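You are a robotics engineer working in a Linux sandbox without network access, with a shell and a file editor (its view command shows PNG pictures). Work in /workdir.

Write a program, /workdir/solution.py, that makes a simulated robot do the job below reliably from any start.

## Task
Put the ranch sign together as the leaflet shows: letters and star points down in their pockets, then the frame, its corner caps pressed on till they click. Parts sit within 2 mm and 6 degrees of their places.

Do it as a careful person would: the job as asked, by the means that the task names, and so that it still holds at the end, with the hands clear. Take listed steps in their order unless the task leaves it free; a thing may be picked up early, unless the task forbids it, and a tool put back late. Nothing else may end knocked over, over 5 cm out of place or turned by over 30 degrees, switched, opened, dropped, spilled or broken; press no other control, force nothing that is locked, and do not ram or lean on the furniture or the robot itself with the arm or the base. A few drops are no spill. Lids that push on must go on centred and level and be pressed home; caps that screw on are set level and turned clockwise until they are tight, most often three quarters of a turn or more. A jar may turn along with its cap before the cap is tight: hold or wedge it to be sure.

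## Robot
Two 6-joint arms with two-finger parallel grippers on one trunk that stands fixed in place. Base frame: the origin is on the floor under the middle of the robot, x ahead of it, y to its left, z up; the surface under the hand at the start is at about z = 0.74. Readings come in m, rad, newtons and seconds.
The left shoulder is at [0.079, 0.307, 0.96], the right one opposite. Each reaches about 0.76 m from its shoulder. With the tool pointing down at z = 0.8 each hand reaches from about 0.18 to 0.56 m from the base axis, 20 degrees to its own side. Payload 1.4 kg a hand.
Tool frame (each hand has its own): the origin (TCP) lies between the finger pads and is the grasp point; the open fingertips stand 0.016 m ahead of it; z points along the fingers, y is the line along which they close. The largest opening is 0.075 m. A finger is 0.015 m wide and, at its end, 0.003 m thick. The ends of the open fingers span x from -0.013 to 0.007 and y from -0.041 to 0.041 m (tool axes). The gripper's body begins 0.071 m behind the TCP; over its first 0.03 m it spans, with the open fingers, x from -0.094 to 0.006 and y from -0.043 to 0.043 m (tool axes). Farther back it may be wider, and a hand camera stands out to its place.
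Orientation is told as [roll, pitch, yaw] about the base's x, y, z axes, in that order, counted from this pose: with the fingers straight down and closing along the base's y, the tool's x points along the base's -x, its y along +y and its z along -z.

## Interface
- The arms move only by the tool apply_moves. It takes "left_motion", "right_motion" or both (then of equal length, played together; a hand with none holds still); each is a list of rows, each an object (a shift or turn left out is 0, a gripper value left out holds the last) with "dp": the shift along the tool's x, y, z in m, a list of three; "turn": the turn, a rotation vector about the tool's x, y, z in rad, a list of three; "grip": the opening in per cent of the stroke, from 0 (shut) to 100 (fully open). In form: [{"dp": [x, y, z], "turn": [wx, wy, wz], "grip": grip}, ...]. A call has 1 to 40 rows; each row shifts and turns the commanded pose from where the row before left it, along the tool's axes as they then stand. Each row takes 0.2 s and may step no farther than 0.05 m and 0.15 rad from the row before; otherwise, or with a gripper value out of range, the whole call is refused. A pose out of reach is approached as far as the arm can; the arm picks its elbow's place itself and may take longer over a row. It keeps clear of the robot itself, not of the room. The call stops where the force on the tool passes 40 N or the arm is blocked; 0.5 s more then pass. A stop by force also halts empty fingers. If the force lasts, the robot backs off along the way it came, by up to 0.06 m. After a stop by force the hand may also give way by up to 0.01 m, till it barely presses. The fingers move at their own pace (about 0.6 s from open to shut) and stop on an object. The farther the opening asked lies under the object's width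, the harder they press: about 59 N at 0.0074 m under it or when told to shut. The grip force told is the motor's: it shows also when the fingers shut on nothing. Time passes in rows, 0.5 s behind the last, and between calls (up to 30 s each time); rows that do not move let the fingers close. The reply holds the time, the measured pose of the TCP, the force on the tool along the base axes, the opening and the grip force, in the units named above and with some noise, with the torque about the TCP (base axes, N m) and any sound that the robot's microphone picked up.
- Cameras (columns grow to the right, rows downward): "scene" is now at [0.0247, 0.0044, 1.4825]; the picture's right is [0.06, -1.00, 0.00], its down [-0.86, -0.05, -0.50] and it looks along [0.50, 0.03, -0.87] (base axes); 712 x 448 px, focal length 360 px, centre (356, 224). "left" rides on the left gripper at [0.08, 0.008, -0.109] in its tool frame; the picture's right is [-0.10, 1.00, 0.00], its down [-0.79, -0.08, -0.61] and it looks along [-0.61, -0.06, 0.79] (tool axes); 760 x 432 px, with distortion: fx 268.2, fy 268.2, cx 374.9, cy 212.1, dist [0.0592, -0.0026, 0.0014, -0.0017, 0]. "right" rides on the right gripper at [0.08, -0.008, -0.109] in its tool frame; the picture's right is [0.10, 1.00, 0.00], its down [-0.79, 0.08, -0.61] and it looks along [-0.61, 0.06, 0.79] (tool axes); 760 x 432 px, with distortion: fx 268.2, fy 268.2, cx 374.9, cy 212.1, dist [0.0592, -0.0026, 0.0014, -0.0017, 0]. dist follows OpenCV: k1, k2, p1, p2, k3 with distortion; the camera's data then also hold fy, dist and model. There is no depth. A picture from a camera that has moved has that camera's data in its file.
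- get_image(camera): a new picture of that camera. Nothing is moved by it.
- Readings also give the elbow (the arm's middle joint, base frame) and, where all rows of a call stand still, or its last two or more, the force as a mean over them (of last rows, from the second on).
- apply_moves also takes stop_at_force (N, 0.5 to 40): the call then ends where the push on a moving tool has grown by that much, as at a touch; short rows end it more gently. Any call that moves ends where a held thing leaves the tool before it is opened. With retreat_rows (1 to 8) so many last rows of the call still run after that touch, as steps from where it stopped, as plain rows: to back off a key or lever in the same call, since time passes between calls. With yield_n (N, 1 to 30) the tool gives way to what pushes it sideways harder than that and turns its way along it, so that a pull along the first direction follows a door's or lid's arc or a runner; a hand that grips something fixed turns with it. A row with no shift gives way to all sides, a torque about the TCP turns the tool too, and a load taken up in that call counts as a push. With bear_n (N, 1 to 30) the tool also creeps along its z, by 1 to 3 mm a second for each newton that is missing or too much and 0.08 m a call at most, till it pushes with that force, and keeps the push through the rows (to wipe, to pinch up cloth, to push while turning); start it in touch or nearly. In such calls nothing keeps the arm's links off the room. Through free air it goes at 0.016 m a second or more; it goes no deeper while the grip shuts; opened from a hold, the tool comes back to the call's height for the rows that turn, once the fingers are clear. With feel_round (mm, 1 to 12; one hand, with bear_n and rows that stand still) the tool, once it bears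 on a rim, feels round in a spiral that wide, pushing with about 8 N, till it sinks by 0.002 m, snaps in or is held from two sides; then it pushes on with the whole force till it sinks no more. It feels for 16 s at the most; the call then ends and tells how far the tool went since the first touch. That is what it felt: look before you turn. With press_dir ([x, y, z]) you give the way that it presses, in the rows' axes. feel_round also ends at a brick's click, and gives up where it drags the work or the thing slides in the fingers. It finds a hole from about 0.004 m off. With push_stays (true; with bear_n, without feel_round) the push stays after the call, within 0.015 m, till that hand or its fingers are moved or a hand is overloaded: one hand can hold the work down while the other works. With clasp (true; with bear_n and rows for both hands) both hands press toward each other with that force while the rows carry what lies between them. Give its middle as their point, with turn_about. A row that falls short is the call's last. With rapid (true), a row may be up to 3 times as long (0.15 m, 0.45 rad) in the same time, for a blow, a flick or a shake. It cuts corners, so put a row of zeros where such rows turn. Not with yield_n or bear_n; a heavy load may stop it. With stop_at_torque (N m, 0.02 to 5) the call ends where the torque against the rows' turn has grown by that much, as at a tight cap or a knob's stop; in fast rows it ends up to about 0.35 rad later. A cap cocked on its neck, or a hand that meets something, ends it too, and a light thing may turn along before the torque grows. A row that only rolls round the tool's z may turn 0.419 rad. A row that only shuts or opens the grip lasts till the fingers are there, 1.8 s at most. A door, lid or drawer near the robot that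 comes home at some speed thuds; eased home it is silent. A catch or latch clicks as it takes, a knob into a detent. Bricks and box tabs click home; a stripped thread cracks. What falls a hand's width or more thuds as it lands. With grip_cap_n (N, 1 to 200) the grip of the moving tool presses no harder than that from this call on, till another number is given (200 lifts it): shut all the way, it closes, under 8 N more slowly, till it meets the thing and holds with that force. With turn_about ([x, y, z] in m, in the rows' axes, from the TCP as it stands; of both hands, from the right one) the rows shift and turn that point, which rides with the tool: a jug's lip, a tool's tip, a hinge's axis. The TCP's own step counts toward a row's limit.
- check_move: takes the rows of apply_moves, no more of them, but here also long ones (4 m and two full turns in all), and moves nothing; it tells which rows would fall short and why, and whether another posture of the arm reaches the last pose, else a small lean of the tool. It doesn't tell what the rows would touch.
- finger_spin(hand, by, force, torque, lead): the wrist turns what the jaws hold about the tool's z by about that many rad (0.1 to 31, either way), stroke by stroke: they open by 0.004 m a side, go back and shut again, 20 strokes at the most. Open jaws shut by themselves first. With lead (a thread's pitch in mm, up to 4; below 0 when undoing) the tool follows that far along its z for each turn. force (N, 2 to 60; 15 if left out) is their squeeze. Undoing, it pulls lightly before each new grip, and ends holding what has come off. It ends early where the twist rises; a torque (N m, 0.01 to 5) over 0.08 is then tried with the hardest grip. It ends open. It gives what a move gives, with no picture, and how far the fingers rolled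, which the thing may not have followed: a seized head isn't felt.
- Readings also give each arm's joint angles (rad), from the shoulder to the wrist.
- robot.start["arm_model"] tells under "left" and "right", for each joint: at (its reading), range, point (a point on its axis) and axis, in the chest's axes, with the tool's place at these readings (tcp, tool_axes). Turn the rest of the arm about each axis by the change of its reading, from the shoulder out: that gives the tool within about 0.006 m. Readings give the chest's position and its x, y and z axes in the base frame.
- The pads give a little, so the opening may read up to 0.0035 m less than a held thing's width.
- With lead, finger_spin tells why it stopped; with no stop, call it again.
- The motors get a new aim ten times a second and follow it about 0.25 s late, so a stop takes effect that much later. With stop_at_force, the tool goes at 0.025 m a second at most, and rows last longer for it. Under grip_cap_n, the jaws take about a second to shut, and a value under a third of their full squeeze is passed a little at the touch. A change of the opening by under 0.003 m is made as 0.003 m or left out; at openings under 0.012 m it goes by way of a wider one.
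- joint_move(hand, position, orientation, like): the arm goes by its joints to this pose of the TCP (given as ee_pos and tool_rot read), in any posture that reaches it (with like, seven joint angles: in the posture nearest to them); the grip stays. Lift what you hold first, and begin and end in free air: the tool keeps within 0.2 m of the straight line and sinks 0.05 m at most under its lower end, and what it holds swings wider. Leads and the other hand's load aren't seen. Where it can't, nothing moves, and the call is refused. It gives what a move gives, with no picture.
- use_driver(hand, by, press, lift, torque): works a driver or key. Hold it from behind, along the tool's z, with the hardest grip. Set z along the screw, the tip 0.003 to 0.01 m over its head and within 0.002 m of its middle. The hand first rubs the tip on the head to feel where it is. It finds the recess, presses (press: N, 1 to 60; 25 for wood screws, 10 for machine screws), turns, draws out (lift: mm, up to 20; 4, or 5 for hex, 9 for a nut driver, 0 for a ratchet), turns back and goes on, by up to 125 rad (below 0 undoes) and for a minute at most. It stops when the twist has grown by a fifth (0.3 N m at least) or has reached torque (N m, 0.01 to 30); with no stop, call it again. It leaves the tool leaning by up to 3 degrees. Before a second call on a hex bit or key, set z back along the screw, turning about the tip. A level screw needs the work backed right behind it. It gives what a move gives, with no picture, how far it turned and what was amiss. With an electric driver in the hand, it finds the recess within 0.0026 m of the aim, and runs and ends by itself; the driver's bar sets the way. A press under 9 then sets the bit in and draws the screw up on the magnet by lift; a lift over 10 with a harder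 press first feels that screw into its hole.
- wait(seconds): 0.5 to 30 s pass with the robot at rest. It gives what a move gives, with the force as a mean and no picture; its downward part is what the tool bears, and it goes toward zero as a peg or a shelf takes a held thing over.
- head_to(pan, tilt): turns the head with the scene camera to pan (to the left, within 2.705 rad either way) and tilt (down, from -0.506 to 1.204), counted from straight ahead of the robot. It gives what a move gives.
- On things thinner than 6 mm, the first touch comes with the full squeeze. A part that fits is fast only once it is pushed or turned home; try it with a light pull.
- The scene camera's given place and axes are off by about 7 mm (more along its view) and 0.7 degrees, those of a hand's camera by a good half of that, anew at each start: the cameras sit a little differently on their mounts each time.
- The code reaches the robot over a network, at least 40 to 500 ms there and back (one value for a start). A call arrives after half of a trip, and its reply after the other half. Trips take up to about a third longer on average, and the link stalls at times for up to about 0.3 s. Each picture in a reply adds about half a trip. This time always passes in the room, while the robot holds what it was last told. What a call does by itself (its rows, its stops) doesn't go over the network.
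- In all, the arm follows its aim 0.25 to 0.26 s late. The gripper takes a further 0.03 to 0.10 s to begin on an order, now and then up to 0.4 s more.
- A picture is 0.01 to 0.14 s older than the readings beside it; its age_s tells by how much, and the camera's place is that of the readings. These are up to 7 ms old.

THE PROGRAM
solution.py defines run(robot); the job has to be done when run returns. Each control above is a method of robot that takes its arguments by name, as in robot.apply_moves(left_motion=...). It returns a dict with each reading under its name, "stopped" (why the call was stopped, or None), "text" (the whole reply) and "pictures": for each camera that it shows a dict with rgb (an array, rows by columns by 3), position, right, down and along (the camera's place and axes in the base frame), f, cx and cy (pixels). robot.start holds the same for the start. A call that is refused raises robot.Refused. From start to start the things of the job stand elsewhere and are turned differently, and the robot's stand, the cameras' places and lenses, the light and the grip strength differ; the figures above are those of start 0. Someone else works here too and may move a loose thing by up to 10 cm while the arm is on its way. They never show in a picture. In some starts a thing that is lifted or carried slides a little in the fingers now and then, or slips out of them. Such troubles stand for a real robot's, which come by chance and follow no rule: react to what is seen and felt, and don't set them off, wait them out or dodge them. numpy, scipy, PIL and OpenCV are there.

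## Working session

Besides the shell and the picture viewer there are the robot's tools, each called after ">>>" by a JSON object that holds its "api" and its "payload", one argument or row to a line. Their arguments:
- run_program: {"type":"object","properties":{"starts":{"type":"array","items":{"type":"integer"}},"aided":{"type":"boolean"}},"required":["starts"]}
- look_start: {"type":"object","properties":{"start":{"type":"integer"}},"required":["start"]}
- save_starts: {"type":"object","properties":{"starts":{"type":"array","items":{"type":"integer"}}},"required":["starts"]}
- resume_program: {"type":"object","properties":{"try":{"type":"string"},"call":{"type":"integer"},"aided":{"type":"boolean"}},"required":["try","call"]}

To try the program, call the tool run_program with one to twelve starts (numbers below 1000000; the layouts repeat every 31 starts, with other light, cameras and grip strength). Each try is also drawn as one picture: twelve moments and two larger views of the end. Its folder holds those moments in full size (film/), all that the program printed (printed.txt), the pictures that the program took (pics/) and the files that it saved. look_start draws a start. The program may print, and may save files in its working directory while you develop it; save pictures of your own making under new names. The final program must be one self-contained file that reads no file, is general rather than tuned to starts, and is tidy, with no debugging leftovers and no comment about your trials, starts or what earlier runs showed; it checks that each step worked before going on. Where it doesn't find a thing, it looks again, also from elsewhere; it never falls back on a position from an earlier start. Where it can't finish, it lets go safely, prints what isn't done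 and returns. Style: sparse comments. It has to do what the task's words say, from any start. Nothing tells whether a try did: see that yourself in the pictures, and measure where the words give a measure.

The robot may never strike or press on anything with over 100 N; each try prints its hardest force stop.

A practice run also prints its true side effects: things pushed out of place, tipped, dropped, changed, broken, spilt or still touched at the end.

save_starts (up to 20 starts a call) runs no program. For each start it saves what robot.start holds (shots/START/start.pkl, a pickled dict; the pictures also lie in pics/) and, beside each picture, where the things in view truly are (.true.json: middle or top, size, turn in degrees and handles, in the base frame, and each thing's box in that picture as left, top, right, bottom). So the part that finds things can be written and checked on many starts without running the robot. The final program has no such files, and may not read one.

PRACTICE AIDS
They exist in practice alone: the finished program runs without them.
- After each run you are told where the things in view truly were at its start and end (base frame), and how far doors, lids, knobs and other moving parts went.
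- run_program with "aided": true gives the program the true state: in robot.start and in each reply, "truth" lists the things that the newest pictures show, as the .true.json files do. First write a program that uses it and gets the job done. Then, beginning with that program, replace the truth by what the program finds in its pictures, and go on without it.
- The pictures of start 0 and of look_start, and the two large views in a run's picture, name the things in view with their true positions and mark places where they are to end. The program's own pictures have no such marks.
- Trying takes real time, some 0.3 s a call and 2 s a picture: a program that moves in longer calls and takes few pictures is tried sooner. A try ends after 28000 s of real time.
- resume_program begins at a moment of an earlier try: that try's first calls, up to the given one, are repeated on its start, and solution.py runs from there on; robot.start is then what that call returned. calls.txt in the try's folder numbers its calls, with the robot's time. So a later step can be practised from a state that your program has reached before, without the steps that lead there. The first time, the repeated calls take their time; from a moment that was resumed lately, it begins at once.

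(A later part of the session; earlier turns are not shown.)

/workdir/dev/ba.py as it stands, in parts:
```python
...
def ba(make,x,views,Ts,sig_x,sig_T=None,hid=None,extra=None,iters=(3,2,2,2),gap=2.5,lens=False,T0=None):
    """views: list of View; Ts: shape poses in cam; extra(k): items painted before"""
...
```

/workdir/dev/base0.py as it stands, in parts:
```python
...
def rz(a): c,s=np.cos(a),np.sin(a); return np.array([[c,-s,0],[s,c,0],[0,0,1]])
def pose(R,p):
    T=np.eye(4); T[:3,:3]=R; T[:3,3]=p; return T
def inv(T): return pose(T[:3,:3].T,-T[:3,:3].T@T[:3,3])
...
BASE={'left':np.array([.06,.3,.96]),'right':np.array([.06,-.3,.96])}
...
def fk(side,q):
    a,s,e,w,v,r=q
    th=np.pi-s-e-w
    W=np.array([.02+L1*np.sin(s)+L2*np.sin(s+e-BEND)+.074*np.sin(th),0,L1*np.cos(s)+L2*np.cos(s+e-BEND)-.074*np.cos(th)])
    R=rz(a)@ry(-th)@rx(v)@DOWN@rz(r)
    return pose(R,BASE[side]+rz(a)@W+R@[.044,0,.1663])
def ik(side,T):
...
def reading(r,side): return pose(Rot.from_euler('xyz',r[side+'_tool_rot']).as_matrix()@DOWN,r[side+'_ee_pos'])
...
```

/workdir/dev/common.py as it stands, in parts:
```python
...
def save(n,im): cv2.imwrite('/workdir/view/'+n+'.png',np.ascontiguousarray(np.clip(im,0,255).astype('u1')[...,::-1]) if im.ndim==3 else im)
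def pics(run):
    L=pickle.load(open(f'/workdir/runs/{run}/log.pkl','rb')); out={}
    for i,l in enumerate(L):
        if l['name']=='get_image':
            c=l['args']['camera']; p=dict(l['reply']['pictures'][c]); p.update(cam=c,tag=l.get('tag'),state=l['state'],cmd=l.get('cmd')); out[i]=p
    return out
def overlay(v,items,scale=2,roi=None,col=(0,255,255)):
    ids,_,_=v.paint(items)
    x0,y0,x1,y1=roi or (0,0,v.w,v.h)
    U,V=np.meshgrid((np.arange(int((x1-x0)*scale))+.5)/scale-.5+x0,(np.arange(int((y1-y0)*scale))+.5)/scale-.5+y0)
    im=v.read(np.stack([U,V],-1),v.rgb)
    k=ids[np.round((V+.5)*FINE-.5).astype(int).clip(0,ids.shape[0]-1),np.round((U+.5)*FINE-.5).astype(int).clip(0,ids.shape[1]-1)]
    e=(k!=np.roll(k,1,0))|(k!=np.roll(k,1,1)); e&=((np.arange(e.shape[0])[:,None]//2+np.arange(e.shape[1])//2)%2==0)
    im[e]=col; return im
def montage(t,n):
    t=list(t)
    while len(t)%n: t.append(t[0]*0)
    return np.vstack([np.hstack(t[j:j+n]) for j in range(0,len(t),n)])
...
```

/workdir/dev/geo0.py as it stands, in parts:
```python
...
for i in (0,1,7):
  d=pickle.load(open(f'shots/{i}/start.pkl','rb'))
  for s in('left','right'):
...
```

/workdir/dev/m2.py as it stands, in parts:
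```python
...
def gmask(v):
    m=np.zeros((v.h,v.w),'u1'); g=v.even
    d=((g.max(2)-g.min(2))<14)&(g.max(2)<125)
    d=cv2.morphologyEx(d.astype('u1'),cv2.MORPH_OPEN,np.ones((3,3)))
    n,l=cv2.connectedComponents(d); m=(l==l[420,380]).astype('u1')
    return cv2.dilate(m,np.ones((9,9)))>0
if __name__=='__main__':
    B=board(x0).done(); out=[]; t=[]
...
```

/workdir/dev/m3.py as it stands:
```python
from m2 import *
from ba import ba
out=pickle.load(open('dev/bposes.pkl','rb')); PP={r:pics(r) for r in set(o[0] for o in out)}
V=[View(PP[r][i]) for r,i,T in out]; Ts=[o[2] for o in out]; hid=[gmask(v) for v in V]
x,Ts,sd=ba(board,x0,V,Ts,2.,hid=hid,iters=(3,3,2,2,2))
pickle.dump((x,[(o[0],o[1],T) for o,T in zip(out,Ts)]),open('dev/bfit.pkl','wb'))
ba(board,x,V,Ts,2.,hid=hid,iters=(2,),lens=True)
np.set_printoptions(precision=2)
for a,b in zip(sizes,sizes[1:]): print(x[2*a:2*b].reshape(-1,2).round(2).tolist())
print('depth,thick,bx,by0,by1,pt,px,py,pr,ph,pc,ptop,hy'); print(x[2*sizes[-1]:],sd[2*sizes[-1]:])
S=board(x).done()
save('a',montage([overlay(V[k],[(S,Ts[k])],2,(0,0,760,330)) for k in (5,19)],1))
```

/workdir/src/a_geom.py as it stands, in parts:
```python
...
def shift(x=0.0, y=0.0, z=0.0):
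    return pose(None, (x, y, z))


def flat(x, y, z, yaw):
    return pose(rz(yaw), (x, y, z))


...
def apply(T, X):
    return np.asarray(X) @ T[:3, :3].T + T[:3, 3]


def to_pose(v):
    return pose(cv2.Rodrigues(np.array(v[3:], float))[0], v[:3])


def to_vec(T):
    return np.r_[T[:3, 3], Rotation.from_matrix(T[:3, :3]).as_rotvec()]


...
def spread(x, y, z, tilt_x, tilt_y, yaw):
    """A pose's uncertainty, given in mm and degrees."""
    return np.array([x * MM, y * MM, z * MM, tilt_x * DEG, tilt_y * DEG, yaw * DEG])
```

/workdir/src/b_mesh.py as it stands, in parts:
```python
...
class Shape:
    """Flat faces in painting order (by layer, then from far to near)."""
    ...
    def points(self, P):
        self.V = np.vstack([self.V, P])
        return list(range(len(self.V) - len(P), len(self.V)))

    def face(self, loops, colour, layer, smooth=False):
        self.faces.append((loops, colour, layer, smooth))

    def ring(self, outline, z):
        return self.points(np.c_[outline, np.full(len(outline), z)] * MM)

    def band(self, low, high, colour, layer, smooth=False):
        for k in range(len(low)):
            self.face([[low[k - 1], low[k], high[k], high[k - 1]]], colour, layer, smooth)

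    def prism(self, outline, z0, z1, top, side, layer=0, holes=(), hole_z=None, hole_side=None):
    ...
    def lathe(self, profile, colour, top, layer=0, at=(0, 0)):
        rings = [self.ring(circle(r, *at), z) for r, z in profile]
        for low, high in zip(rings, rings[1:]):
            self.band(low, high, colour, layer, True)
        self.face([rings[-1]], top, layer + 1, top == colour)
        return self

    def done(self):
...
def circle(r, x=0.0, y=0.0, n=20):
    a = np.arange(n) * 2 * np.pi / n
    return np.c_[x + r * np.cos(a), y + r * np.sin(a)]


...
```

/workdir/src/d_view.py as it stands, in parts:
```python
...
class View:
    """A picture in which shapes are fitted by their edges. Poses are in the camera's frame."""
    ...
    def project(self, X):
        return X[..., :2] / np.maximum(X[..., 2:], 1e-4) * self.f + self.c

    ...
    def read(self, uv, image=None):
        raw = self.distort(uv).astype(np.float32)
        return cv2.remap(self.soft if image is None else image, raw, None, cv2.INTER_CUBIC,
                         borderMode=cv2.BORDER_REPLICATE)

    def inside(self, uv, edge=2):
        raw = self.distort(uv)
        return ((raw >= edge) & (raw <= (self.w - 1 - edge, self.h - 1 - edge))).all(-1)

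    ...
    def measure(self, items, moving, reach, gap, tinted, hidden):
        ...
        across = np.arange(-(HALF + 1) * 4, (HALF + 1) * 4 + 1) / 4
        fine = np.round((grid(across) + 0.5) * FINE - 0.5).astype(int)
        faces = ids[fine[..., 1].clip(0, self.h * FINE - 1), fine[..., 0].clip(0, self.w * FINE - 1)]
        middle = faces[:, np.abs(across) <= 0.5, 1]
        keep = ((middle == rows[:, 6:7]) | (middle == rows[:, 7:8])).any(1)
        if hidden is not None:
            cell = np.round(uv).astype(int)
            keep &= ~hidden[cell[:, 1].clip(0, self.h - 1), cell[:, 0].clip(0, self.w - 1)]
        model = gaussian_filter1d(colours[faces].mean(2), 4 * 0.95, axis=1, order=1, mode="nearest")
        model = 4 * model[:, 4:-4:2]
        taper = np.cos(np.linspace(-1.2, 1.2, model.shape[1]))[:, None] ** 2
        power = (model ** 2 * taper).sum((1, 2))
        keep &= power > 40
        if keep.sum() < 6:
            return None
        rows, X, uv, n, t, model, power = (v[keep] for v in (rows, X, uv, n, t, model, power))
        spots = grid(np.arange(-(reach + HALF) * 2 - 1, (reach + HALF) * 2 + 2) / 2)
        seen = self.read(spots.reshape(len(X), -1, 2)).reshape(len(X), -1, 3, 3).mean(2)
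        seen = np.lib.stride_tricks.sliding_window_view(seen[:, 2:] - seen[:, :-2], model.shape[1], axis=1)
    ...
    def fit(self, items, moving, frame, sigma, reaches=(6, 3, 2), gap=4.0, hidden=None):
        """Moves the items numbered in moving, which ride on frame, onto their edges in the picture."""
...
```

View /workdir/view/a.png

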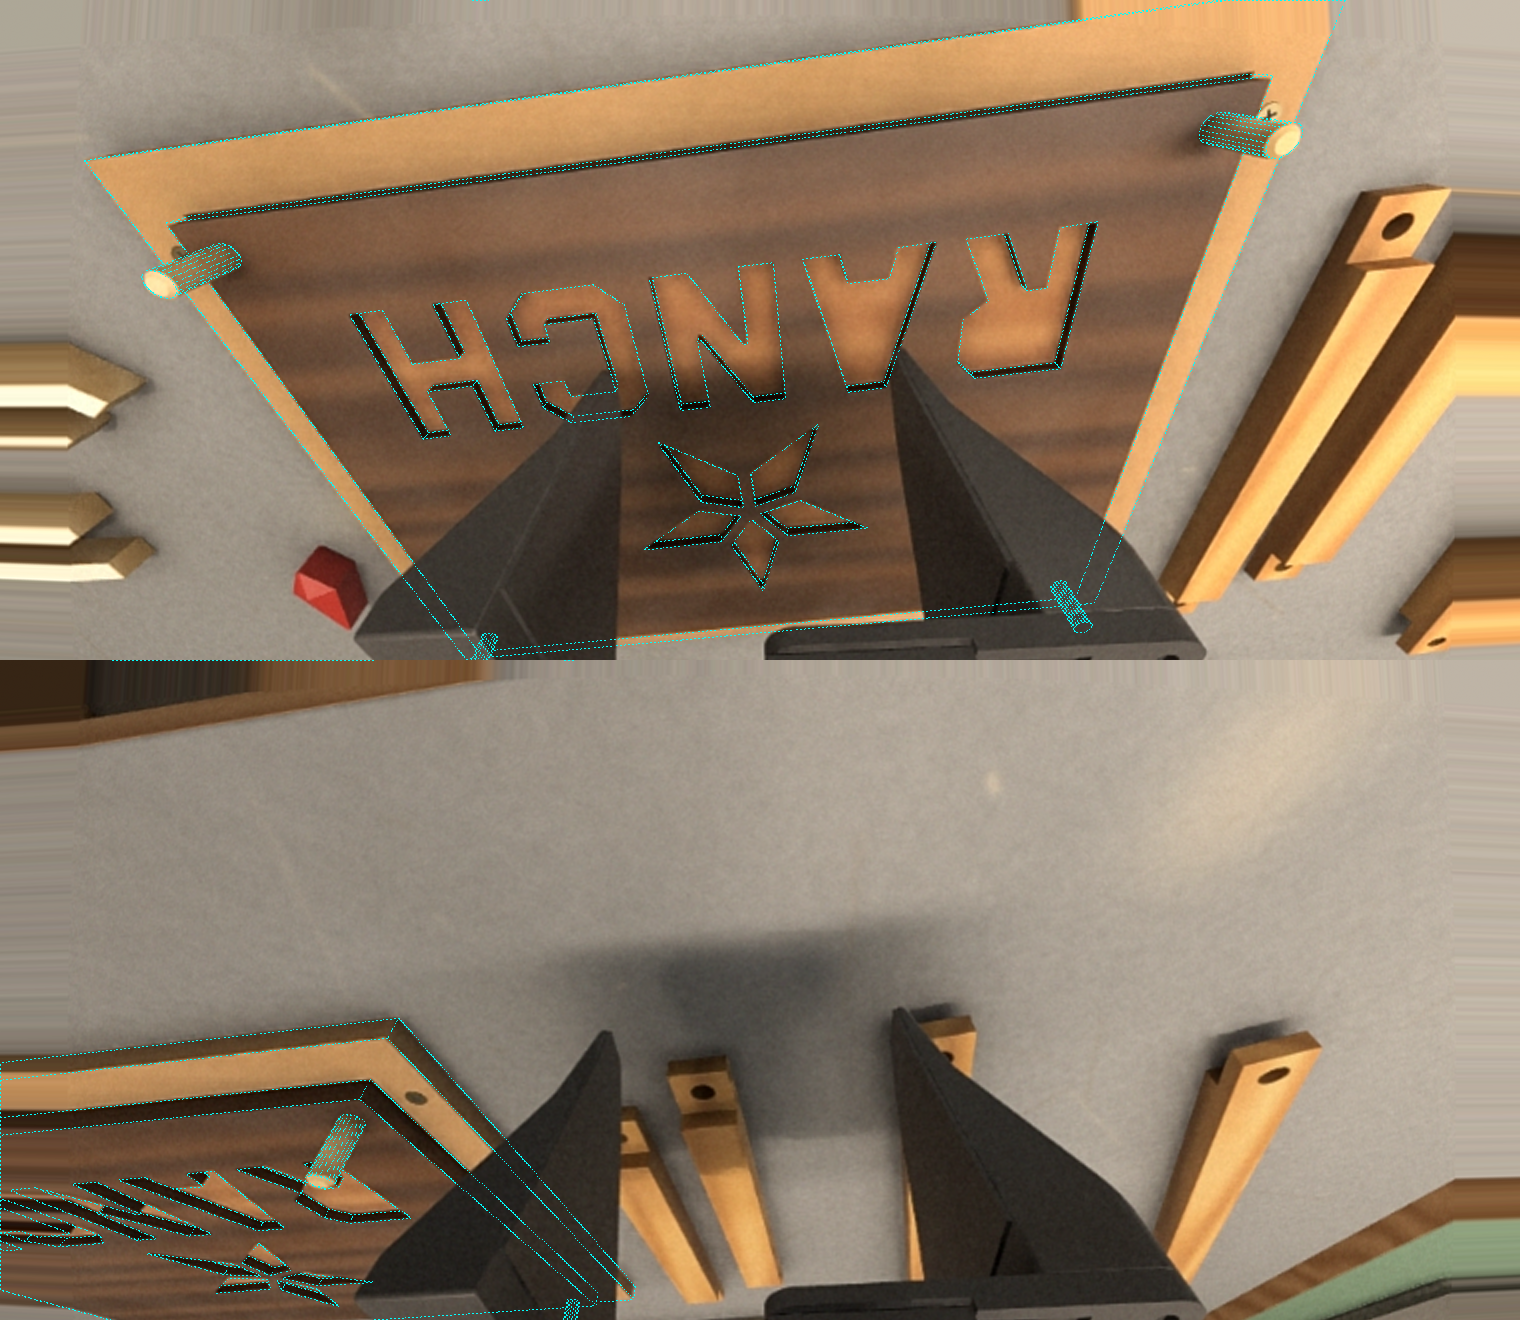

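```bash
cd /workdir; cat > dev/k1.py <<'E'
from common import *
import base0
x,out=pickle.load(open('dev/bfit.pkl','rb')); PP={r:pics(r) for r in set(o[0] for o in out)}
for run in sorted(PP):
    D=[]
    for r,i,T in out:
        if r!=run or (run=='005_start0' and i in(39,)): continue
        p=PP[r][i]; h=p['cam']; v=View(p); Tt=base0.reading(p['state'],h)
        D.append((base0.ik(h,Tt),inv(Tt)@v.told,T,base0.ik(h,p['cmd'][h]),v.told))
    M=D[0][1]; print(run,h,'mount scatter',np.std([to_vec(inv(M)@d[1]) for d in D],0)*1000, M[:3,3])
    M=M@to_pose(np.mean([to_vec(inv(M)@d[1]) for d in D],0))
    def tq(q):
        a,s,e,w,v,r=q; T=base0.fk(h,q); c=rz(-a)@(apply(T,[-.035,0,-.11])-base0.BASE[h])
        xe=.02+.264*np.sin(s); xw=xe+base0.L2*np.sin(s+e-base0.BEND)
        return np.array([0,1.3*(xe-.02)/2+1.1*((xe+xw)/2-.02)+1.3*(c[0]-.02),1.1*(xw-xe)/2+1.3*(c[0]-xe),1.3*(c[0]-xw),0,0])*9.8
    def res(z,use,full=False):
        off,comp,back,mount,b=z[:6],z[6:12]*use[0],z[12:18]*use[1],z[18:24],z[24:30]
        W=flat(.487 if 'start0' in run else .385,.105 if 'start0' in run else .05,.756,-np.pi/2)@to_pose(b*np.array([1,1,use[2],use[2],use[2],1])); o=[]
        for q,m,T,qc,told in D:
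            q=base0.ik(h,told@inv(M)) if use[3] else q
            Tt=base0.fk(h,q+off+comp*tq(q)+back*np.tanh((qc-q)/.003))
            Tm=W@inv(T)@inv(M@to_pose(mount))
            o.append(np.r_[(Tm[:3,3]-Tt[:3,3])/.0005,Rotation.from_matrix(Tm[:3,:3]@Tt[:3,:3].T).as_rotvec()/.003])
        if full: return np.array(o)*[.5,.5,.5,.17,.17,.17]
        return np.r_[np.ravel(o),off/.04,z[6:12]/.01,z[12:18]/.01,mount/[.003,.003,.003,.006,.006,.006],b/.05]
    for use in ((0,0,0,0),(1,0,0,0),(1,1,0,0),(1,0,0,1),(1,1,1,1)):
        s=least_squares(res,np.zeros(30),args=(use,),loss='soft_l1',x_scale=.01); e=res(s.x,use,True)
        print(use,'rms mm/deg',np.sqrt((e**2).mean(0)).round(2),'cost',round(s.cost,1))
        if use in((1,1,0,0),(1,1,1,1)): print('   ',(s.x*1000).round(1).reshape(5,6).tolist())
E
python3 dev/k1.py
```

```text
005_start0 left mount scatter [0.7394 0.8193 0.3549 3.8919 2.5572 2.115 ] [ 0.0796  0.0073 -0.1081]
(0, 0, 0, 0) rms mm/deg [2.38 1.39 1.74 0.36 0.49 0.1 ] cost 147.5
(1, 0, 0, 0) rms mm/deg [2.29 1.04 1.89 0.38 0.47 0.1 ] cost 129.7
(1, 1, 0, 0) rms mm/deg [2.28 1.11 1.78 0.36 0.46 0.11] cost 124.8
    [[7.9, -8.5, 0.7, 25.4, 12.7, 7.4], [-0.0, -0.4, 7.5, 16.2, 0.0, -0.0], [0.8, 0.2, 3.8, 5.7, 5.1, 0.9], [-0.3, -1.3, 2.9, 2.5, -3.4, -2.1], [-0.5, -14.7, 0.0, 0.0, 0.0, 12.1]]
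(1, 0, 0, 1) rms mm/deg [1.42 0.89 1.3  0.28 0.31 0.1 ] cost 91.5
(1, 1, 1, 1) rms mm/deg [1.29 0.62 1.06 0.15 0.23 0.09] cost 53.1
    [[11.3, -12.7, 9.8, 47.2, 6.0, 11.0], [0.0, 2.0, -0.3, 10.7, -0.0, -0.0], [-1.6, -1.0, -2.7, 3.0, -0.4, -0.2], [0.3, 1.4, 0.7, 5.3, -2.4, -1.7], [-2.1, -17.2, -1.1, -23.2, 3.6, 10.7]]
006_start0 right mount scatter [0.3839 0.5426 0.3762 1.5295 0.988  1.4021] [ 0.0801 -0.0074 -0.1085]
(0, 0, 0, 0) rms mm/deg [0.47 1.02 0.69 0.15 0.24 0.18] cost 35.6
(1, 0, 0, 0) rms mm/deg [0.5  1.   0.68 0.17 0.18 0.17] cost 33.2
(1, 1, 0, 0) rms mm/deg [0.48 0.97 0.6  0.16 0.17 0.15] cost 30.6
    [[-5.5, 7.8, 2.4, 24.5, -0.6, -10.6], [-0.0, 0.4, -1.3, 8.6, 0.0, -0.0], [-1.3, -0.9, -0.8, 0.3, -0.3, -0.1], [-1.4, 2.4, -5.9, -4.5, 0.0, 0.5], [6.6, -7.5, 0.0, 0.0, 0.0, 2.2]]
(1, 0, 0, 1) rms mm/deg [0.24 0.73 0.63 0.15 0.13 0.19] cost 26.0
(1, 1, 1, 1) rms mm/deg [0.37 0.32 0.35 0.13 0.15 0.07] cost 15.6
    [[-2.8, 5.9, -4.9, 26.6, 8.4, -7.2], [0.0, 0.3, 0.1, 8.9, 0.0, -0.0], [-2.4, -1.1, 0.1, 0.3, -1.2, 0.5], [-1.9, 2.9, -5.5, -5.8, -0.4, 0.5], [3.9, -8.4, 2.2, -4.2, 8.4, 1.6]]
006_start4 right mount scatter [0.2814 0.4008 0.3756 1.0157 0.7138 0.9543] [ 0.0809 -0.0083 -0.1085]Traceback (most recent call last):
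  File "/workdir/dev/k1.py", line 27, in <module>
    s=least_squares(res,np.zeros(30),args=(use,),loss='soft_l1',x_scale=.01); e=res(s.x,use,True)
    return func(*args, **kwargs)
    vector_fun = VectorFunction(
        fun_wrapped,
    ...<6 lines>...
        workers=workers
    )
    self._update_fun()
    ~~~~~~~~~~~~~~~~^^
    self.f = self.fun_wrapped(xp_copy(self.x))
             ~~~~~~~~~~~~~~~~^^^^^^^^^^^^^^^^^
    return np.atleast_1d(self.fun(x))
                         ~~~~~~~~^^^
    return self.f(x, *self.args, **self.kwargs)
           ~~~~~~^^^^^^^^^^^^^^^^^^^^^^^^^^^^^^
  File "/workdir/dev/k1.py", line 21, in res
    Tt=base0.fk(h,q+off+comp*tq(q)+back*np.tanh((qc-q)/.003))
                  ~^~~~
TypeError: unsupported operand type(s) for +: 'NoneType' and 'float'
```

```bash
cd /workdir; cat > dev/m4.py <<'E'
from common import *
import base0
from ba import ba
from m2 import gmask
x,out=pickle.load(open('dev/bfit.pkl','rb')); PP={r:pics(r) for r in set(o[0] for o in out)}
MOUNT={}
def mount(h):
    s=1 if h=='left' else -1
    u,_,v=np.linalg.svd(np.array([[-.0979*s,.9952,0],[-.7862,-.0774*s,-.6131],[-.6101,-.06*s,.7901]]).T); return pose(u@v,(.0803,.0079*s,-.1088))
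def calib(run,h):
    M=mount(h); D=[(base0.ik(h,View(PP[r][i]).told@inv(M)),T) for r,i,T in out if r==run and i!=39]; D=[d for d in D if d[0] is not None]
    def model(z,q):
        return base0.fk(h,q+z[:6])@M@to_pose(z[6:12])
    def res(z):
        W=flat((.487 if 'start0' in run else .385)+z[12],(.1 if 'start0' in run else .05)+z[13],.7565,-np.pi/2)
        return np.r_[np.ravel([to_vec(inv(W@inv(T))@model(z,q))/spread(1,1,1,.2,.2,.2) for q,T in D]),z[:6]/.04,z[6:12]/spread(3,3,3,.4,.4,.4),z[12:]/.05]
    z=least_squares(res,np.zeros(14),loss='soft_l1',x_scale=.01).x; print(run,(z*1000).round(1))
    return lambda v: model(z,base0.ik(h,v.told@inv(M)))
CREAM,EDGE,RED=(235,220,185),(125,95,55),(190,55,45)
LET=dict(
R=([(-20,-26),(-9,-26),(-9,-6),(-2,-6),(7.5,-26),(20,-26),(10,-4),(18,2),(18,19),(11,26),(-20,26)],[[(-9,4),(7,4),(7,16),(-9,16)]]),
A=([(-21,-26),(-9.5,-26),(-7,-16),(7,-16),(9.5,-26),(21,-26),(7,26),(-7,26)],[[(-4.5,-7),(4.5,-7),(.5,9),(-.5,9)]]),
N=([(-20,-26),(-9,-26),(-9,2),(-7,2),(8,-26),(20,-26),(20,26),(9,26),(9,-2),(7,-2),(-8,26),(-20,26)],[]),
C=([(-20,-18),(-12,-26),(12,-26),(20,-18),(20,-8),(9,-8),(9,-15),(-9,-15),(-9,15),(9,15),(9,8),(20,8),(20,18),(12,26),(-12,26),(-20,18)],[]),
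H=([(-20,-26),(-9,-26),(-9,-5.5),(9,-5.5),(9,-26),(20,-26),(20,26),(9,26),(9,5.5),(-9,5.5),(-9,26),(-20,26)],[]))
def mk(name):
    if name in LET:
        o,h=LET[name]; x0=np.r_[np.ravel(o),np.ravel(h),18]
        return (lambda x:Shape().prism(x[:2*len(o)].reshape(-1,2),0,x[-1],CREAM,EDGE,0,[x[2*len(o):-1].reshape(-1,2)] if h else [])),x0
    if name=='star':
        def f(x):
            y0,ys,w,y1,tw,h,ya,ha=x; s=Shape(); o=np.array([(0,y0),(w,ys),(tw,y1),(-tw,y1),(-w,ys)]); lo,hi=s.ring(o,0),s.ring(o,h); ap=s.points([(0,ya*MM,ha*MM)])[0]
            s.band(lo,hi,(120,30,25),0)
            for k in range(5): s.face([[hi[k-1],hi[k],ap]],RED,1)
            return s
        return f,np.array([-23,-8,10.8,23,.8,16,-8,23.])
    def f(x): return Shape().lathe([(x[0],0),(x[0],x[1]),(x[2],x[3]),(x[4],x[5]),(.5,x[6])],(50,48,46),(50,48,46))
    return f,np.array([8,10,7,13,4.5,15,16.])
if __name__=='__main__':
  cal={r:calib(r,'right') for r in('006_start0','006_start4')}; t=[]
  for name,key in zip(['R','A','N','C','H','star','cap'],['wooden r','wooden a','wooden n','wooden c','wooden h','star','corner']):
    make,x0=mk(name); S=make(x0).done(); V=[];Ts=[];T0=[];hid=[]
    for r in cal:
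        th=json.load(open(f'shots/{r[-1]}/pics/000_scene.true.json'))['things']
        for i,p in PP[r].items():
            if not p['tag'].startswith(key): continue
            c=eval(p['tag'][p['tag'].index('['):]); yaw=[q['yaw'] for q in th if q['centre']==c][0]
            v=View(p); T=inv(cal[r](v))@flat(c[0],c[1],.74,yaw*DEG); h=gmask(v) if name!='cap' else None
            f=v.fit([(S,T)],[0],T,spread(8,8,.7,.2,.2,3),(30,10,3,2),2.5,h)
            print(name,r[-1],i,round(f.share,2),(to_vec(inv(T)@f.T)*[1e3,1e3,1e3,57,57,57]).round(1),end=' | ')
            if f.share>.35: V.append(v);Ts.append(f.T);hid.append(h);T0.append(f.T@shift(z=-to_vec(inv(T)@f.T)[2]))
    print()
    x,Ts,sd=ba(make,x0,V,Ts,1.5,spread(5,5,.7,.2,.2,5),hid,iters=(3,2,2),gap=1.5,T0=T0)
    print(name,x.round(2).tolist()); S=make(x).done()
    for k in(0,1,2):
        u=V[k].project(apply(Ts[k],[0,0,.01])).astype(int); r=60 if name in LET else 40 if name=='star' else 24
        t.append(overlay(V[k],[(S,Ts[k])],120/r,(u[0]-r,u[1]-r,u[0]+r,u[1]+r)) if name!='cap' else overlay(V[k],[],120/r,(u[0]-r,u[1]-r,u[0]+r,u[1]+r))*1.8)
  save('a',montage(t,6))
E
python3 dev/m4.py | cut -c1-420
```

```text
006_start0 [-10.2  16.1  -9.7  27.    0.2 -12.8  -1.8   3.4  -5.9  -4.2  -0.6   0.4  -4.6  -2.7]
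006_start4 [ 13.3  14.6  -9.6  14.  -51.6 -20.4   4.2   1.5  -4.4  11.5  -3.   -6.9  -2.4  -1.8]
R 0 6 0.73 [-2.2 -6.5 -2.8 -0.  -0.   0.1] | R 0 8 0.71 [-3.1 -4.6 -1.8 -0.2 -0.   0.5] | R 0 10 0.92 [-3.5 -7.1 -3.4 -0.  -0.5  0.2] | R 4 6 0.85 [-0.4  9.3 -3.4  0.1  0.1 -0.6] | R 4 8 0.76 [-1.   6.9 -1.1  0.   0.1 -0.5] | R 4 10 0.86 [ 0.8  9.9 -3.2  0.1  0.3 -0.7] | 
n 2562 mad px 0.16 lens []
n 2570 mad px 0.151 lens []
n 2523 mad px 0.16 lens []
R [-19.58, -25.79, -8.99, -25.88, -8.93, -6.08, -2.0, -5.83, 7.68, -25.82, 19.59, -25.89, 9.79, -4.19, 17.78, 1.89, 17.72, 18.93, 10.69, 25.47, -19.61, 25.49, -8.98, 4.57, 7.21, 4.55, 7.11, 15.77, -8.97, 15.82, 16.83]
A 0 12 0.87 [-0.8  6.4 -2.5  0.1 -0.3 -0.1] | A 0 14 0.87 [-0.2  4.7 -1.9  0.   0.1 -0.4] | A 0 16 0.62 [-2.1  7.1 -3.6  0.   0.1 -0.5] | A 4 12 0.82 [ 5.6 -0.5 -4.9  0.1  0.2  0.6] | A 4 14 0.67 [ 4.9  1.2 -0.6  0.  -0.   0.6] | A 4 16 0.78 [ 7.4  0.6 -5.2  0.2  0.1  0.2] | 
n 2005 mad px 0.187 lens []
n 1992 mad px 0.186 lens []
n 1988 mad px 0.192 lens []
A [-20.84, -26.12, -9.8, -26.12, -6.98, -16.09, 7.08, -16.14, 9.77, -26.14, 20.76, -25.98, 6.98, 25.66, -6.87, 25.74, -4.7, -6.49, 4.64, -6.31, 0.98, 9.4, -1.08, 8.59, 14.46]
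N 0 18 0.88 [ 4.6  4.3 -3.1  0.   0.1  0.6] | N 0 20 0.71 [ 4.2  3.9 -1.7  0.2  0.   0.4] | N 0 22 0.98 [ 5.   6.6 -3.9 -0.   0.2  0.3] | N 4 18 0.87 [ 8.2 -2.7 -5.4 -0.1 -0.  -0.7] | N 4 20 0.87 [ 5.9 -1.2 -2.1  0.  -0.2  0.1] | N 4 22 0.72 [ 8.3 -3.6 -5.9 -0.1 -0.1 -0.8] | 
n 2280 mad px 0.149 lens []
n 2267 mad px 0.146 lens []
n 2280 mad px 0.15 lens []
N [-19.47, -25.32, -8.92, -25.43, -9.0, 2.04, -6.9, 2.21, 7.9, -25.38, 19.49, -25.38, 19.48, 25.47, 9.0, 25.34, 8.91, -1.77, 7.09, -2.49, -7.99, 25.37, -19.49, 25.29, 17.09]
C 0 24 0.79 [ 3.1 -1.3 -0.4  0.  -0.   0.3] | C 0 26 0.91 [ 0.8 -3.1 -0.6 -0.1 -0.1  0.2] | C 0 28 0.98 [ 3.7 -1.8 -2.   0.3 -0.   0.1] | C 4 24 0.83 [ 2.9 -1.4 -1.6 -0.   0.1 -0. ] | C 4 26 0.84 [ 2.5 -1.9 -1.6 -0.1 -0.   0.1] | C 4 28 0.85 [ 2.5 -1.9 -1.5 -0.  -0.   0.1] | 
n 2101 mad px 0.161 lens []
n 2069 mad px 0.166 lens []
n 2069 mad px 0.163 lens []
C [-19.79, -17.78, -11.87, -25.68, 11.91, -25.68, 19.69, -18.0, 19.87, -8.16, 9.2, -8.2, 9.12, -15.02, -8.98, -15.01, -9.07, 15.03, 9.22, 15.04, 9.11, 8.16, 19.86, 7.97, 19.81, 17.93, 11.7, 25.87, -11.96, 25.73, -19.72, 17.82, 17.22]
H 0 30 0.81 [ 4.5  6.6 -1.7 -0.   0.   0.4] | H 0 32 0.59 [ 3.9  5.4 -0.3  0.1  0.1  0.4] | H 0 34 0.93 [ 5.5  7.3 -2.3  0.1  0.1  0. ] | 
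n 1130 mad px 0.145 lens []
n 1152 mad px 0.148 lens []
n 1128 mad px 0.133 lens []
H [-19.64, -25.64, -9.11, -25.73, -9.02, -5.34, 9.04, -5.36, 9.1, -25.72, 19.69, -25.78, 19.77, 25.8, 9.09, 25.65, 9.23, 5.45, -9.15, 5.18, -9.18, 25.73, -19.75, 25.78, 17.79]
star 0 36 0.82 [-4.2 -7.9  0.1 -0.  -0.1  0.7] | star 0 38 0.52 [-3.  -6.8 -0.   0.   0.   1. ] | star 0 40 0.91 [-4.4 -9.   0.6  0.  -0.1  0.4] | star 0 42 0.7 [ 1.2 -5.5  0.6  0.   0.1 -0. ] | star 0 44 0.53 [-0.1 -4.9  0.5  0.   0.  -0.9] | star 0 46 0.83 [ 1.8 -6.8  1.   0.1 -0.2 -0.4] | star 4 30 0.0 [0. 0. 0. 0. 0. 0.] | star 4 32 0.6 [ 2.6 -1.2  0.2  0.  -0.  -3.2] | star 4 34 0.0 [0. 0. 0. 0. 0. 0.] | star 4 
n 1931 mad px 0.277 lens []
n 1941 mad px 0.252 lens []
n 1950 mad px 0.236 lens []
star [-22.83, -8.26, 10.74, 23.13, 0.83, 16.81, -8.15, 22.87]
cap 0 48 0.46 [-6.4  4.3 -0.  -0.   0.  -0.1] | cap 0 50 0.39 [-8.8  3.9 -0.  -0.  -0.  -0.1] | cap 0 52 0.41 [-7.4  6.2  0.  -0.  -0.   0.3] | cap 4 54 0.34 [ 3.5 -3.6 -0.   0.   0.   0. ] | cap 4 56 0.0 [0. 0. 0. 0. 0. 0.] | cap 4 58 0.5 [ 4.5 -1.8  0.   0.   0.  -0. ] | cap 4 60 0.45 [ 1.6  4.8  0.   0.   0.  -0. ] | cap 4 62 0.0 [0. 0. 0. 0. 0. 0.] | cap 4 64 0.28 [24.8 -7.3 -0.3 -0.   0.   0. ] | 
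n 140 mad px 0.205 lens []
n 224 mad px 0.193 lens []
n 289 mad px 0.211 lens []
cap [9.62, 11.66, 8.57, 13.66, 5.15, 15.94, 16.0]
```

View /workdir/view/a.png

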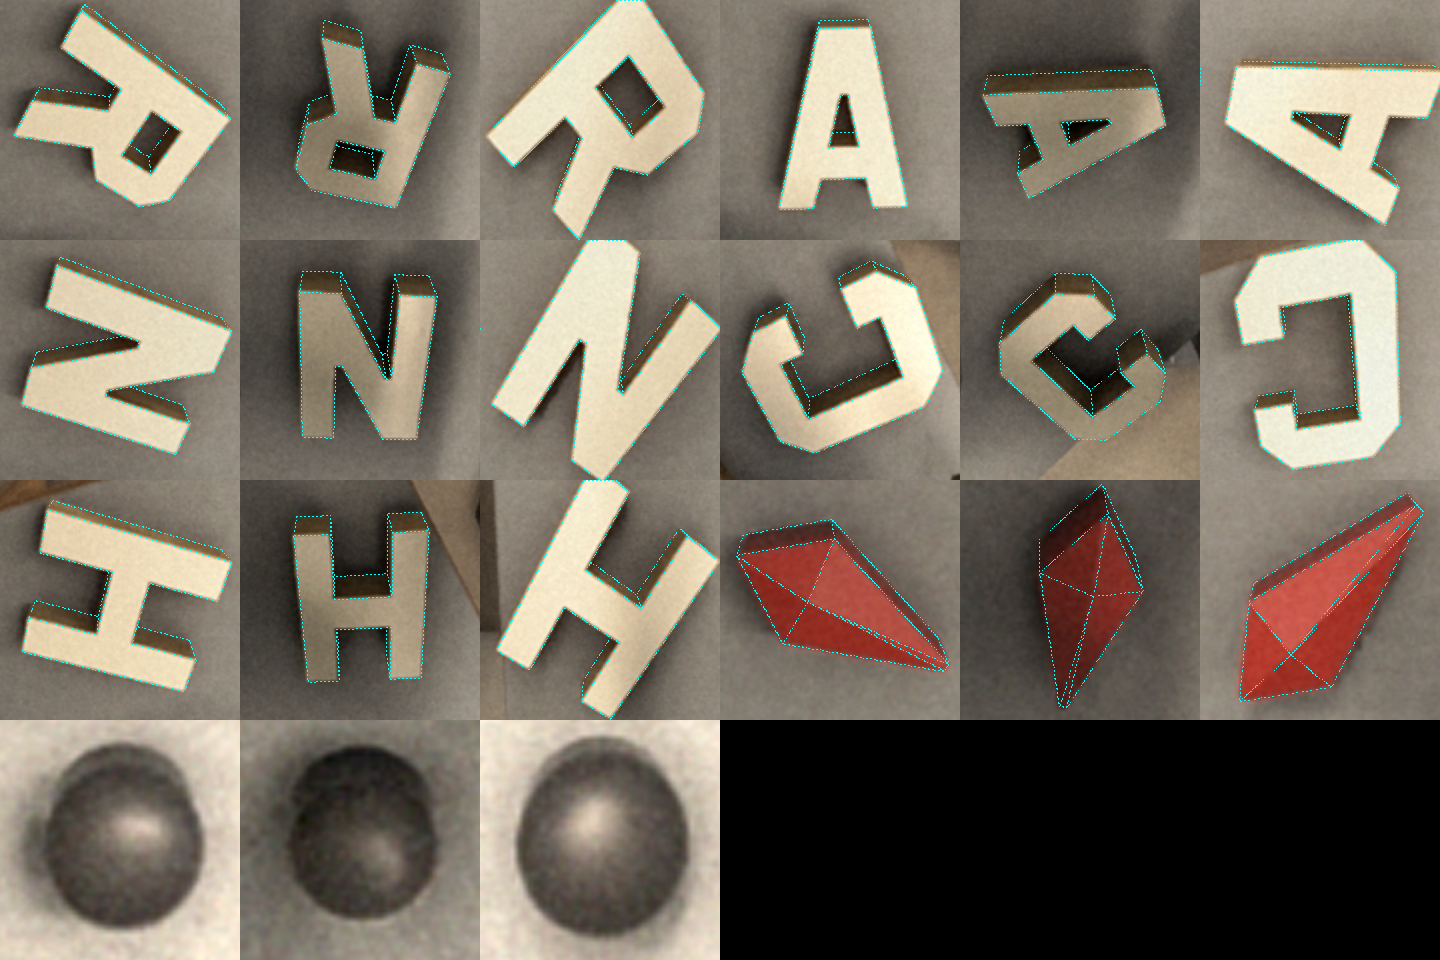

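```bash
cd /workdir; python3 - <<'E'
s=open('src/d_view.py').read()
s=s.replace("""        model = gaussian_filter1d(colours[faces].mean(2), 4 * 0.95, axis=1, order=1, mode="nearest")
        model = 4 * model[:, 4:-4:2]
""","""        model, m = colours[faces].mean(2), len(across) // 2
        model[:, m - 1], model[:, m + 1] = model[:, m - 2], model[:, m + 2]
        model[:, m] = (model[:, m - 2] + model[:, m + 2]) / 2
        model = 4 * gaussian_filter1d(model, 4 * 0.95, axis=1, order=1, mode="nearest")[:, 4:-4:2]
""")
open('src/d_view.py','w').write(s)
E
python3 dev/m3.py | tail -14
cat > dev/m5.py <<'E'
from m4 import *
WOOD,WS=(235,175,100),(130,85,40)
def rail(x,long):
    L,w,lap,hl,h,r,hx=x; s=Shape(); holes=[circle(r,-hx,0),circle(r,hx,0)]
    if long:
        s.prism(box(lap,w),0,hl,WOOD,WS,0); s.prism(box(L,w),hl,h,WOOD,WS,2,holes,None,(70,40,20))
    else:
        s.prism(box(L,w),0,hl,WOOD,WS,0,holes,None,(70,40,20)); s.prism(box(lap,w),hl,h,WOOD,WS,2)
    return s
if __name__=='__main__':
  cal=calib('005_start0','left'); P=PP['005_start0']; th=json.load(open('shots/0/pics/000_scene.true.json'))['things']; t=[]
  for long in(0,1):
    x0=np.array([160,11,138,8,16,4.5,149.] if long else [114,11,92,8,16,4.5,103.]); S=rail(x0,long).done(); V=[];Ts=[];hid=[];T0=[]
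    for i in (5,17,31,33,35,37,39,41,43,45,47,50,52):
        v=View(P[i]); h=gmask(v)
        for q in th:
            if q['name']!=['short','long'][long]+' frame rail': continue
            c=q['centre']; T=inv(cal(v))@flat(c[0],c[1],.7385,q['yaw']*DEG)
            f=v.fit([(S,T)],[0],T,spread(6,6,1,.3,.3,1),(20,10,3,2),2.5,h)
            if f.share>.4 and f.count>150: V.append(v);Ts.append(f.T);hid.append(h);T0.append(f.T@shift(z=-to_vec(inv(T)@f.T)[2])); print(i,round(f.share,2),(to_vec(inv(T)@f.T)*[1e3,1e3,1e3,57,57,57]).round(1),end=' | ')
    print()
    x,Ts,sd=ba(lambda x:rail(x,long),x0,V,Ts,np.array([.1,1,1,1,1,1,1]),spread(5,5,2,.3,.3,5),hid,iters=(3,2,2),gap=1.5,T0=T0)
    print(x.round(2),sd.round(2)); S=rail(x,long).done(); c=[]
    for v,T in zip(V,Ts):
        for e in(-1,1):
            X=apply(T,[e*(x[6]-8)*MM,0,.01]); u=v.project(X).astype(int)
            if X[2]>0 and v.inside(u,25) and not gmask(v)[u[1],u[0]]: c.append((X[2],len(c),v,T,u))
    for _,_,v,T,u in sorted(c)[:4]: t+=[overlay(v,it,3.6,(u[0]-50,u[1]-50,u[0]+50,u[1]+50)) for it in ([(S,T)],[])][:2 if len(t)%6<4 else 1]
  save('a',montage(t,4))
E
python3 dev/m5.py | cut -c1-600
```

```text
n 56949 mad px 0.217 lens []
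n 56985 mad px 0.204 lens [-0.0589 -0.0373  0.391  -0.1328]
[[-122.21, -80.05], [-110.67, -79.82], [-110.55, -60.07], [-104.14, -59.97], [-94.68, -79.93], [-81.65, -79.74], [-91.56, -57.75], [-83.76, -51.77], [-83.7, -34.62], [-90.84, -27.37], [-122.18, -27.39]]
[[-72.4, -80.08], [-60.29, -79.84], [-57.76, -69.99], [-44.32, -69.87], [-41.76, -79.9], [-29.69, -79.94], [-43.81, -27.38], [-58.13, -27.37]]
[[-20.37, -79.87], [-8.82, -79.95], [-8.71, -52.05], [-7.03, -52.28], [7.84, -79.93], [20.18, -79.94], [20.21, -27.32], [8.7, -27.36], [8.58, -54.91], [7.18, -55.43], [-7.91, -27.35], [-20.27, -27.37]]
[[30.6, -71.72], [38.76, -79.89], [62.77, -79.94], [71.07, -71.81], [71.18, -61.18], [59.72, -61.41], [59.45, -68.25], [42.18, -68.26], [42.21, -38.98], [59.46, -38.89], [59.73, -45.93], [71.18, -45.9], [71.13, -35.43], [62.85, -27.3], [38.82, -27.33], [30.7, -35.46]]
[[81.59, -79.93], [93.12, -79.86], [93.18, -59.44], [110.51, -59.49], [110.6, -79.97], [122.13, -79.87], [122.15, -27.26], [110.7, -27.41], [110.55, -47.68], [93.22, -47.79], [93.13, -27.26], [81.6, -27.38]]
[[0.06, 34.49], [11.1, 50.07], [0.02, 85.15], [-11.15, 50.02]]
[[-4.03, 31.56], [-15.35, 46.98], [-52.24, 47.39], [-22.36, 25.86]]
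[[-2.57, 26.86], [-20.63, 20.82], [-32.37, -14.17], [-2.57, 7.82]]
[[2.6, 26.84], [2.6, 7.75], [32.3, -13.94], [20.55, 20.85]]
[[4.07, 31.64], [22.31, 25.81], [52.17, 47.35], [15.33, 46.94]]
depth,thick,bx,by0,by1,pt,px,py,pr,ph,pc,ptop,hy
[  4.43   8.39 178.85 132.31 133.27   9.12 148.81 102.92   3.92  23.97   1.47   3.95 114.27] [0.01 0.02 0.02 0.02 0.04 0.05 0.02 0.03 0.02 0.03 2.   0.02 0.02]
005_start0 [ -1.7  -0.9  13.5  33.2   7.    9.6   0.2  -0.    1.7   5.   -1.4  -0.9 -14.1   1.2]
5 0.7 [12.  -1.5 -1.9 -0.2 -0.1 -0.5] | 5 0.48 [-3.9  2.  -2.   0.3 -0.  -0.5] | 31 0.4 [11.9 -3.2 -1.  -0.3  0.  -0.5] | 31 0.53 [ 2.7  1.5  0.1 -0.1 -0.  -0.9] | 35 0.66 [-2.  -3.8  0.3  0.1  0.  -0.2] | 35 0.77 [-5.1  4.3 -1.5  1.1 -0.1 -0.2] | 39 0.63 [ 1.4 -3.8 -2.6 -1.2 -0.  -0.3] | 41 0.43 [-13.7   4.7  -0.9   0.3   0.   -0.1] | 43 0.91 [ 0.4  4.3 -3.1 -0.5  0.1 -0.2] | 45 0.51 [ 3.  -0.9 -1.9  0.1  0.  -0.5] | 45 0.75 [-4.9  1.5 -1.8  0.1 -0.1 -0.4] | 47 0.59 [10.8 -3.6 -0.9  0.1  0.  -0.3] | 47 0.73 [-10.5   3.4  -1.7  -0.3  -0.2  -0.2] | 52 0.42 [13.3 -4.7 -1.4 -0.1  0.2  0.1] | 
n 6620 mad px 0.147 lens []
n 6348 mad px 0.145 lens []
n 6147 mad px 0.139 lens []
[113.98  10.92  91.61   7.63  15.65   4.41 103.04] [0.1  0.03 0.12 0.08 0.07 0.06 0.13]
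5 0.59 [-11.3   3.3  -2.3   0.1   0.3  -0.4] | 17 0.57 [ 4.9  6.1 -1.8  0.5  0.  -0.4] | 35 0.42 [ 2.9  5.7 -1.   0.1 -0.1 -0.4] | 35 0.56 [  6.2 -11.   -1.7  -0.3  -0.1  -0.2] | 37 0.57 [  5.5 -10.4  -0.9  -0.3  -0.1  -0.2] | 39 0.4 [-3.4 -9.3 -0.4 -0.2  0.1 -0.4] | 43 0.52 [ 2.2  5.9 -1.5  0.4  0.1 -0.3] | 43 0.53 [10.8 -9.5  0.3 -0.2  0.2 -0.6] | 47 0.55 [-4.5 -9.6 -0.4 -0.2 -0.1 -0.1] | 50 0.57 [10.  -9.1 -0.7 -0.   0.1 -0.3] | 
n 4441 mad px 0.111 lens []
n 4417 mad px 0.105 lens []
n 4485 mad px 0.111 lens []
[160.01  10.94 137.79   7.26  15.75   4.24 148.97] [0.1  0.03 0.62 0.08 0.06 0.08 0.19]
```

View /workdir/view/a.png

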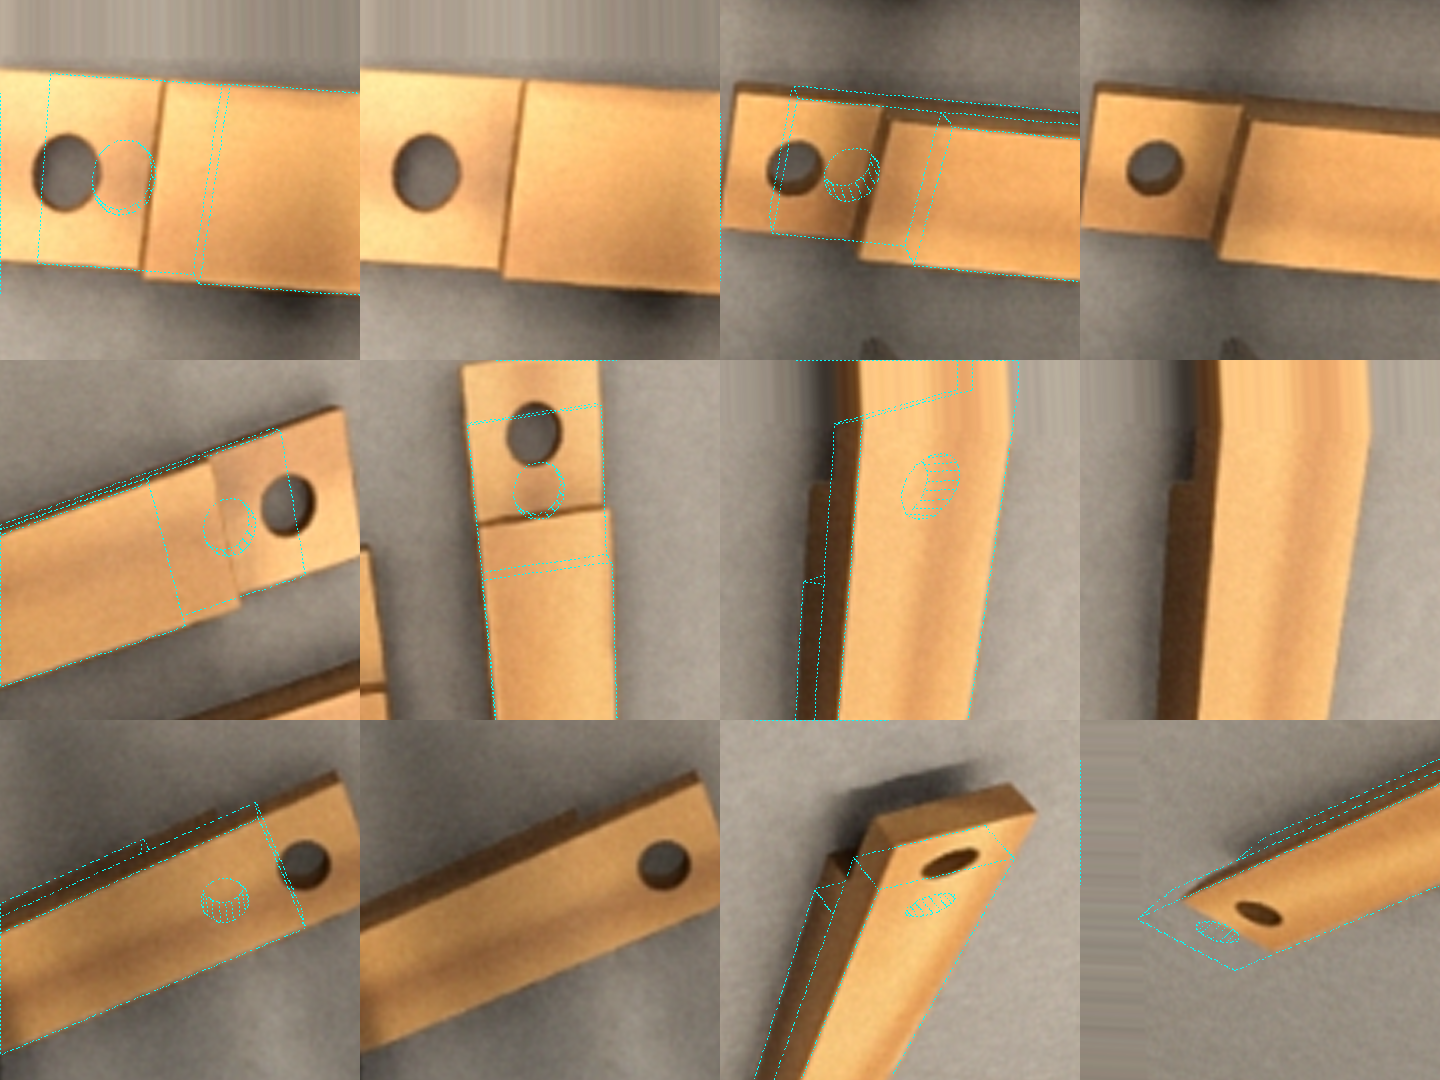

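```bash
cd /workdir; cat > dev/v2.py <<'E'
from common import *
P=pics('005_start0')
def g(v,roi,s):
    im=overlay(v,[],s,roi); im=255*(im.clip(0,255)/200)**.7; im=np.ascontiguousarray(im.clip(0,255).astype('u1'))
    for x in range(-(-roi[0]//20)*20,roi[2],20): cv2.putText(im,str(x),(int((x-roi[0])*s),10),0,.35,(255,0,0),1); im[::8,int((x+.5-roi[0])*s)]=(0,255,255)
    for y in range(-(-roi[1]//20)*20,roi[3],20): cv2.putText(im,str(y),(0,int((y-roi[1])*s)),0,.35,(255,0,0),1); im[int((y+.5-roi[1])*s),::8]=(0,255,255)
    return im
save('a',np.vstack([g(View(P[62]),(160,165,630,432),3.4),np.hstack([g(View(P[54]),(240,165,560,400),3.4),np.vstack([g(View(P[62]),(285,170,335,220),10.2),g(View(P[62]),(430,168,480,218),10.2)])[:799]])]))
for i in range(0,31,3):
    d=pickle.load(open(f'shots/{i}/start.pkl','rb'))
t=[overlay(View(pickle.load(open(f'shots/{i}/start.pkl','rb'))['pictures'][h]),[],1,(150,150,650,432)) for i in range(4) for h in('left','right')]
save('b',montage(t,2))
E
python3 dev/v2.py
```

```text
Traceback (most recent call last):
  File "/workdir/dev/v2.py", line 8, in <module>
    save('a',np.vstack([g(View(P[62]),(160,165,630,432),3.4),np.hstack([g(View(P[54]),(240,165,560,400),3.4),np.vstack([g(View(P[62]),(285,170,335,220),10.2),g(View(P[62]),(430,168,480,218),10.2)])[:799]])]))
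             ~~~~~~~~~^^^^^^^^^^^^^^^^^^^^^^^^^^^^^^^^^^^^^^^^^^^^^^^^^^^^^^^^^^^^^^^^^^^^^^^^^^^^^^^^^^^^^^^^^^^^^^^^^^^^^^^^^^^^^^^^^^^^^^^^^^^^^^^^^^^^^^^^^^^^^^^^^^^^^^^^^^^^^^^^^^^^^^^^^^^^^^^^^^^^^^^^^
ValueError: all the input array dimensions except for the concatenation axis must match exactly, but along dimension 1, the array at index 0 has size 1598 and the array at index 1 has size 1597
```

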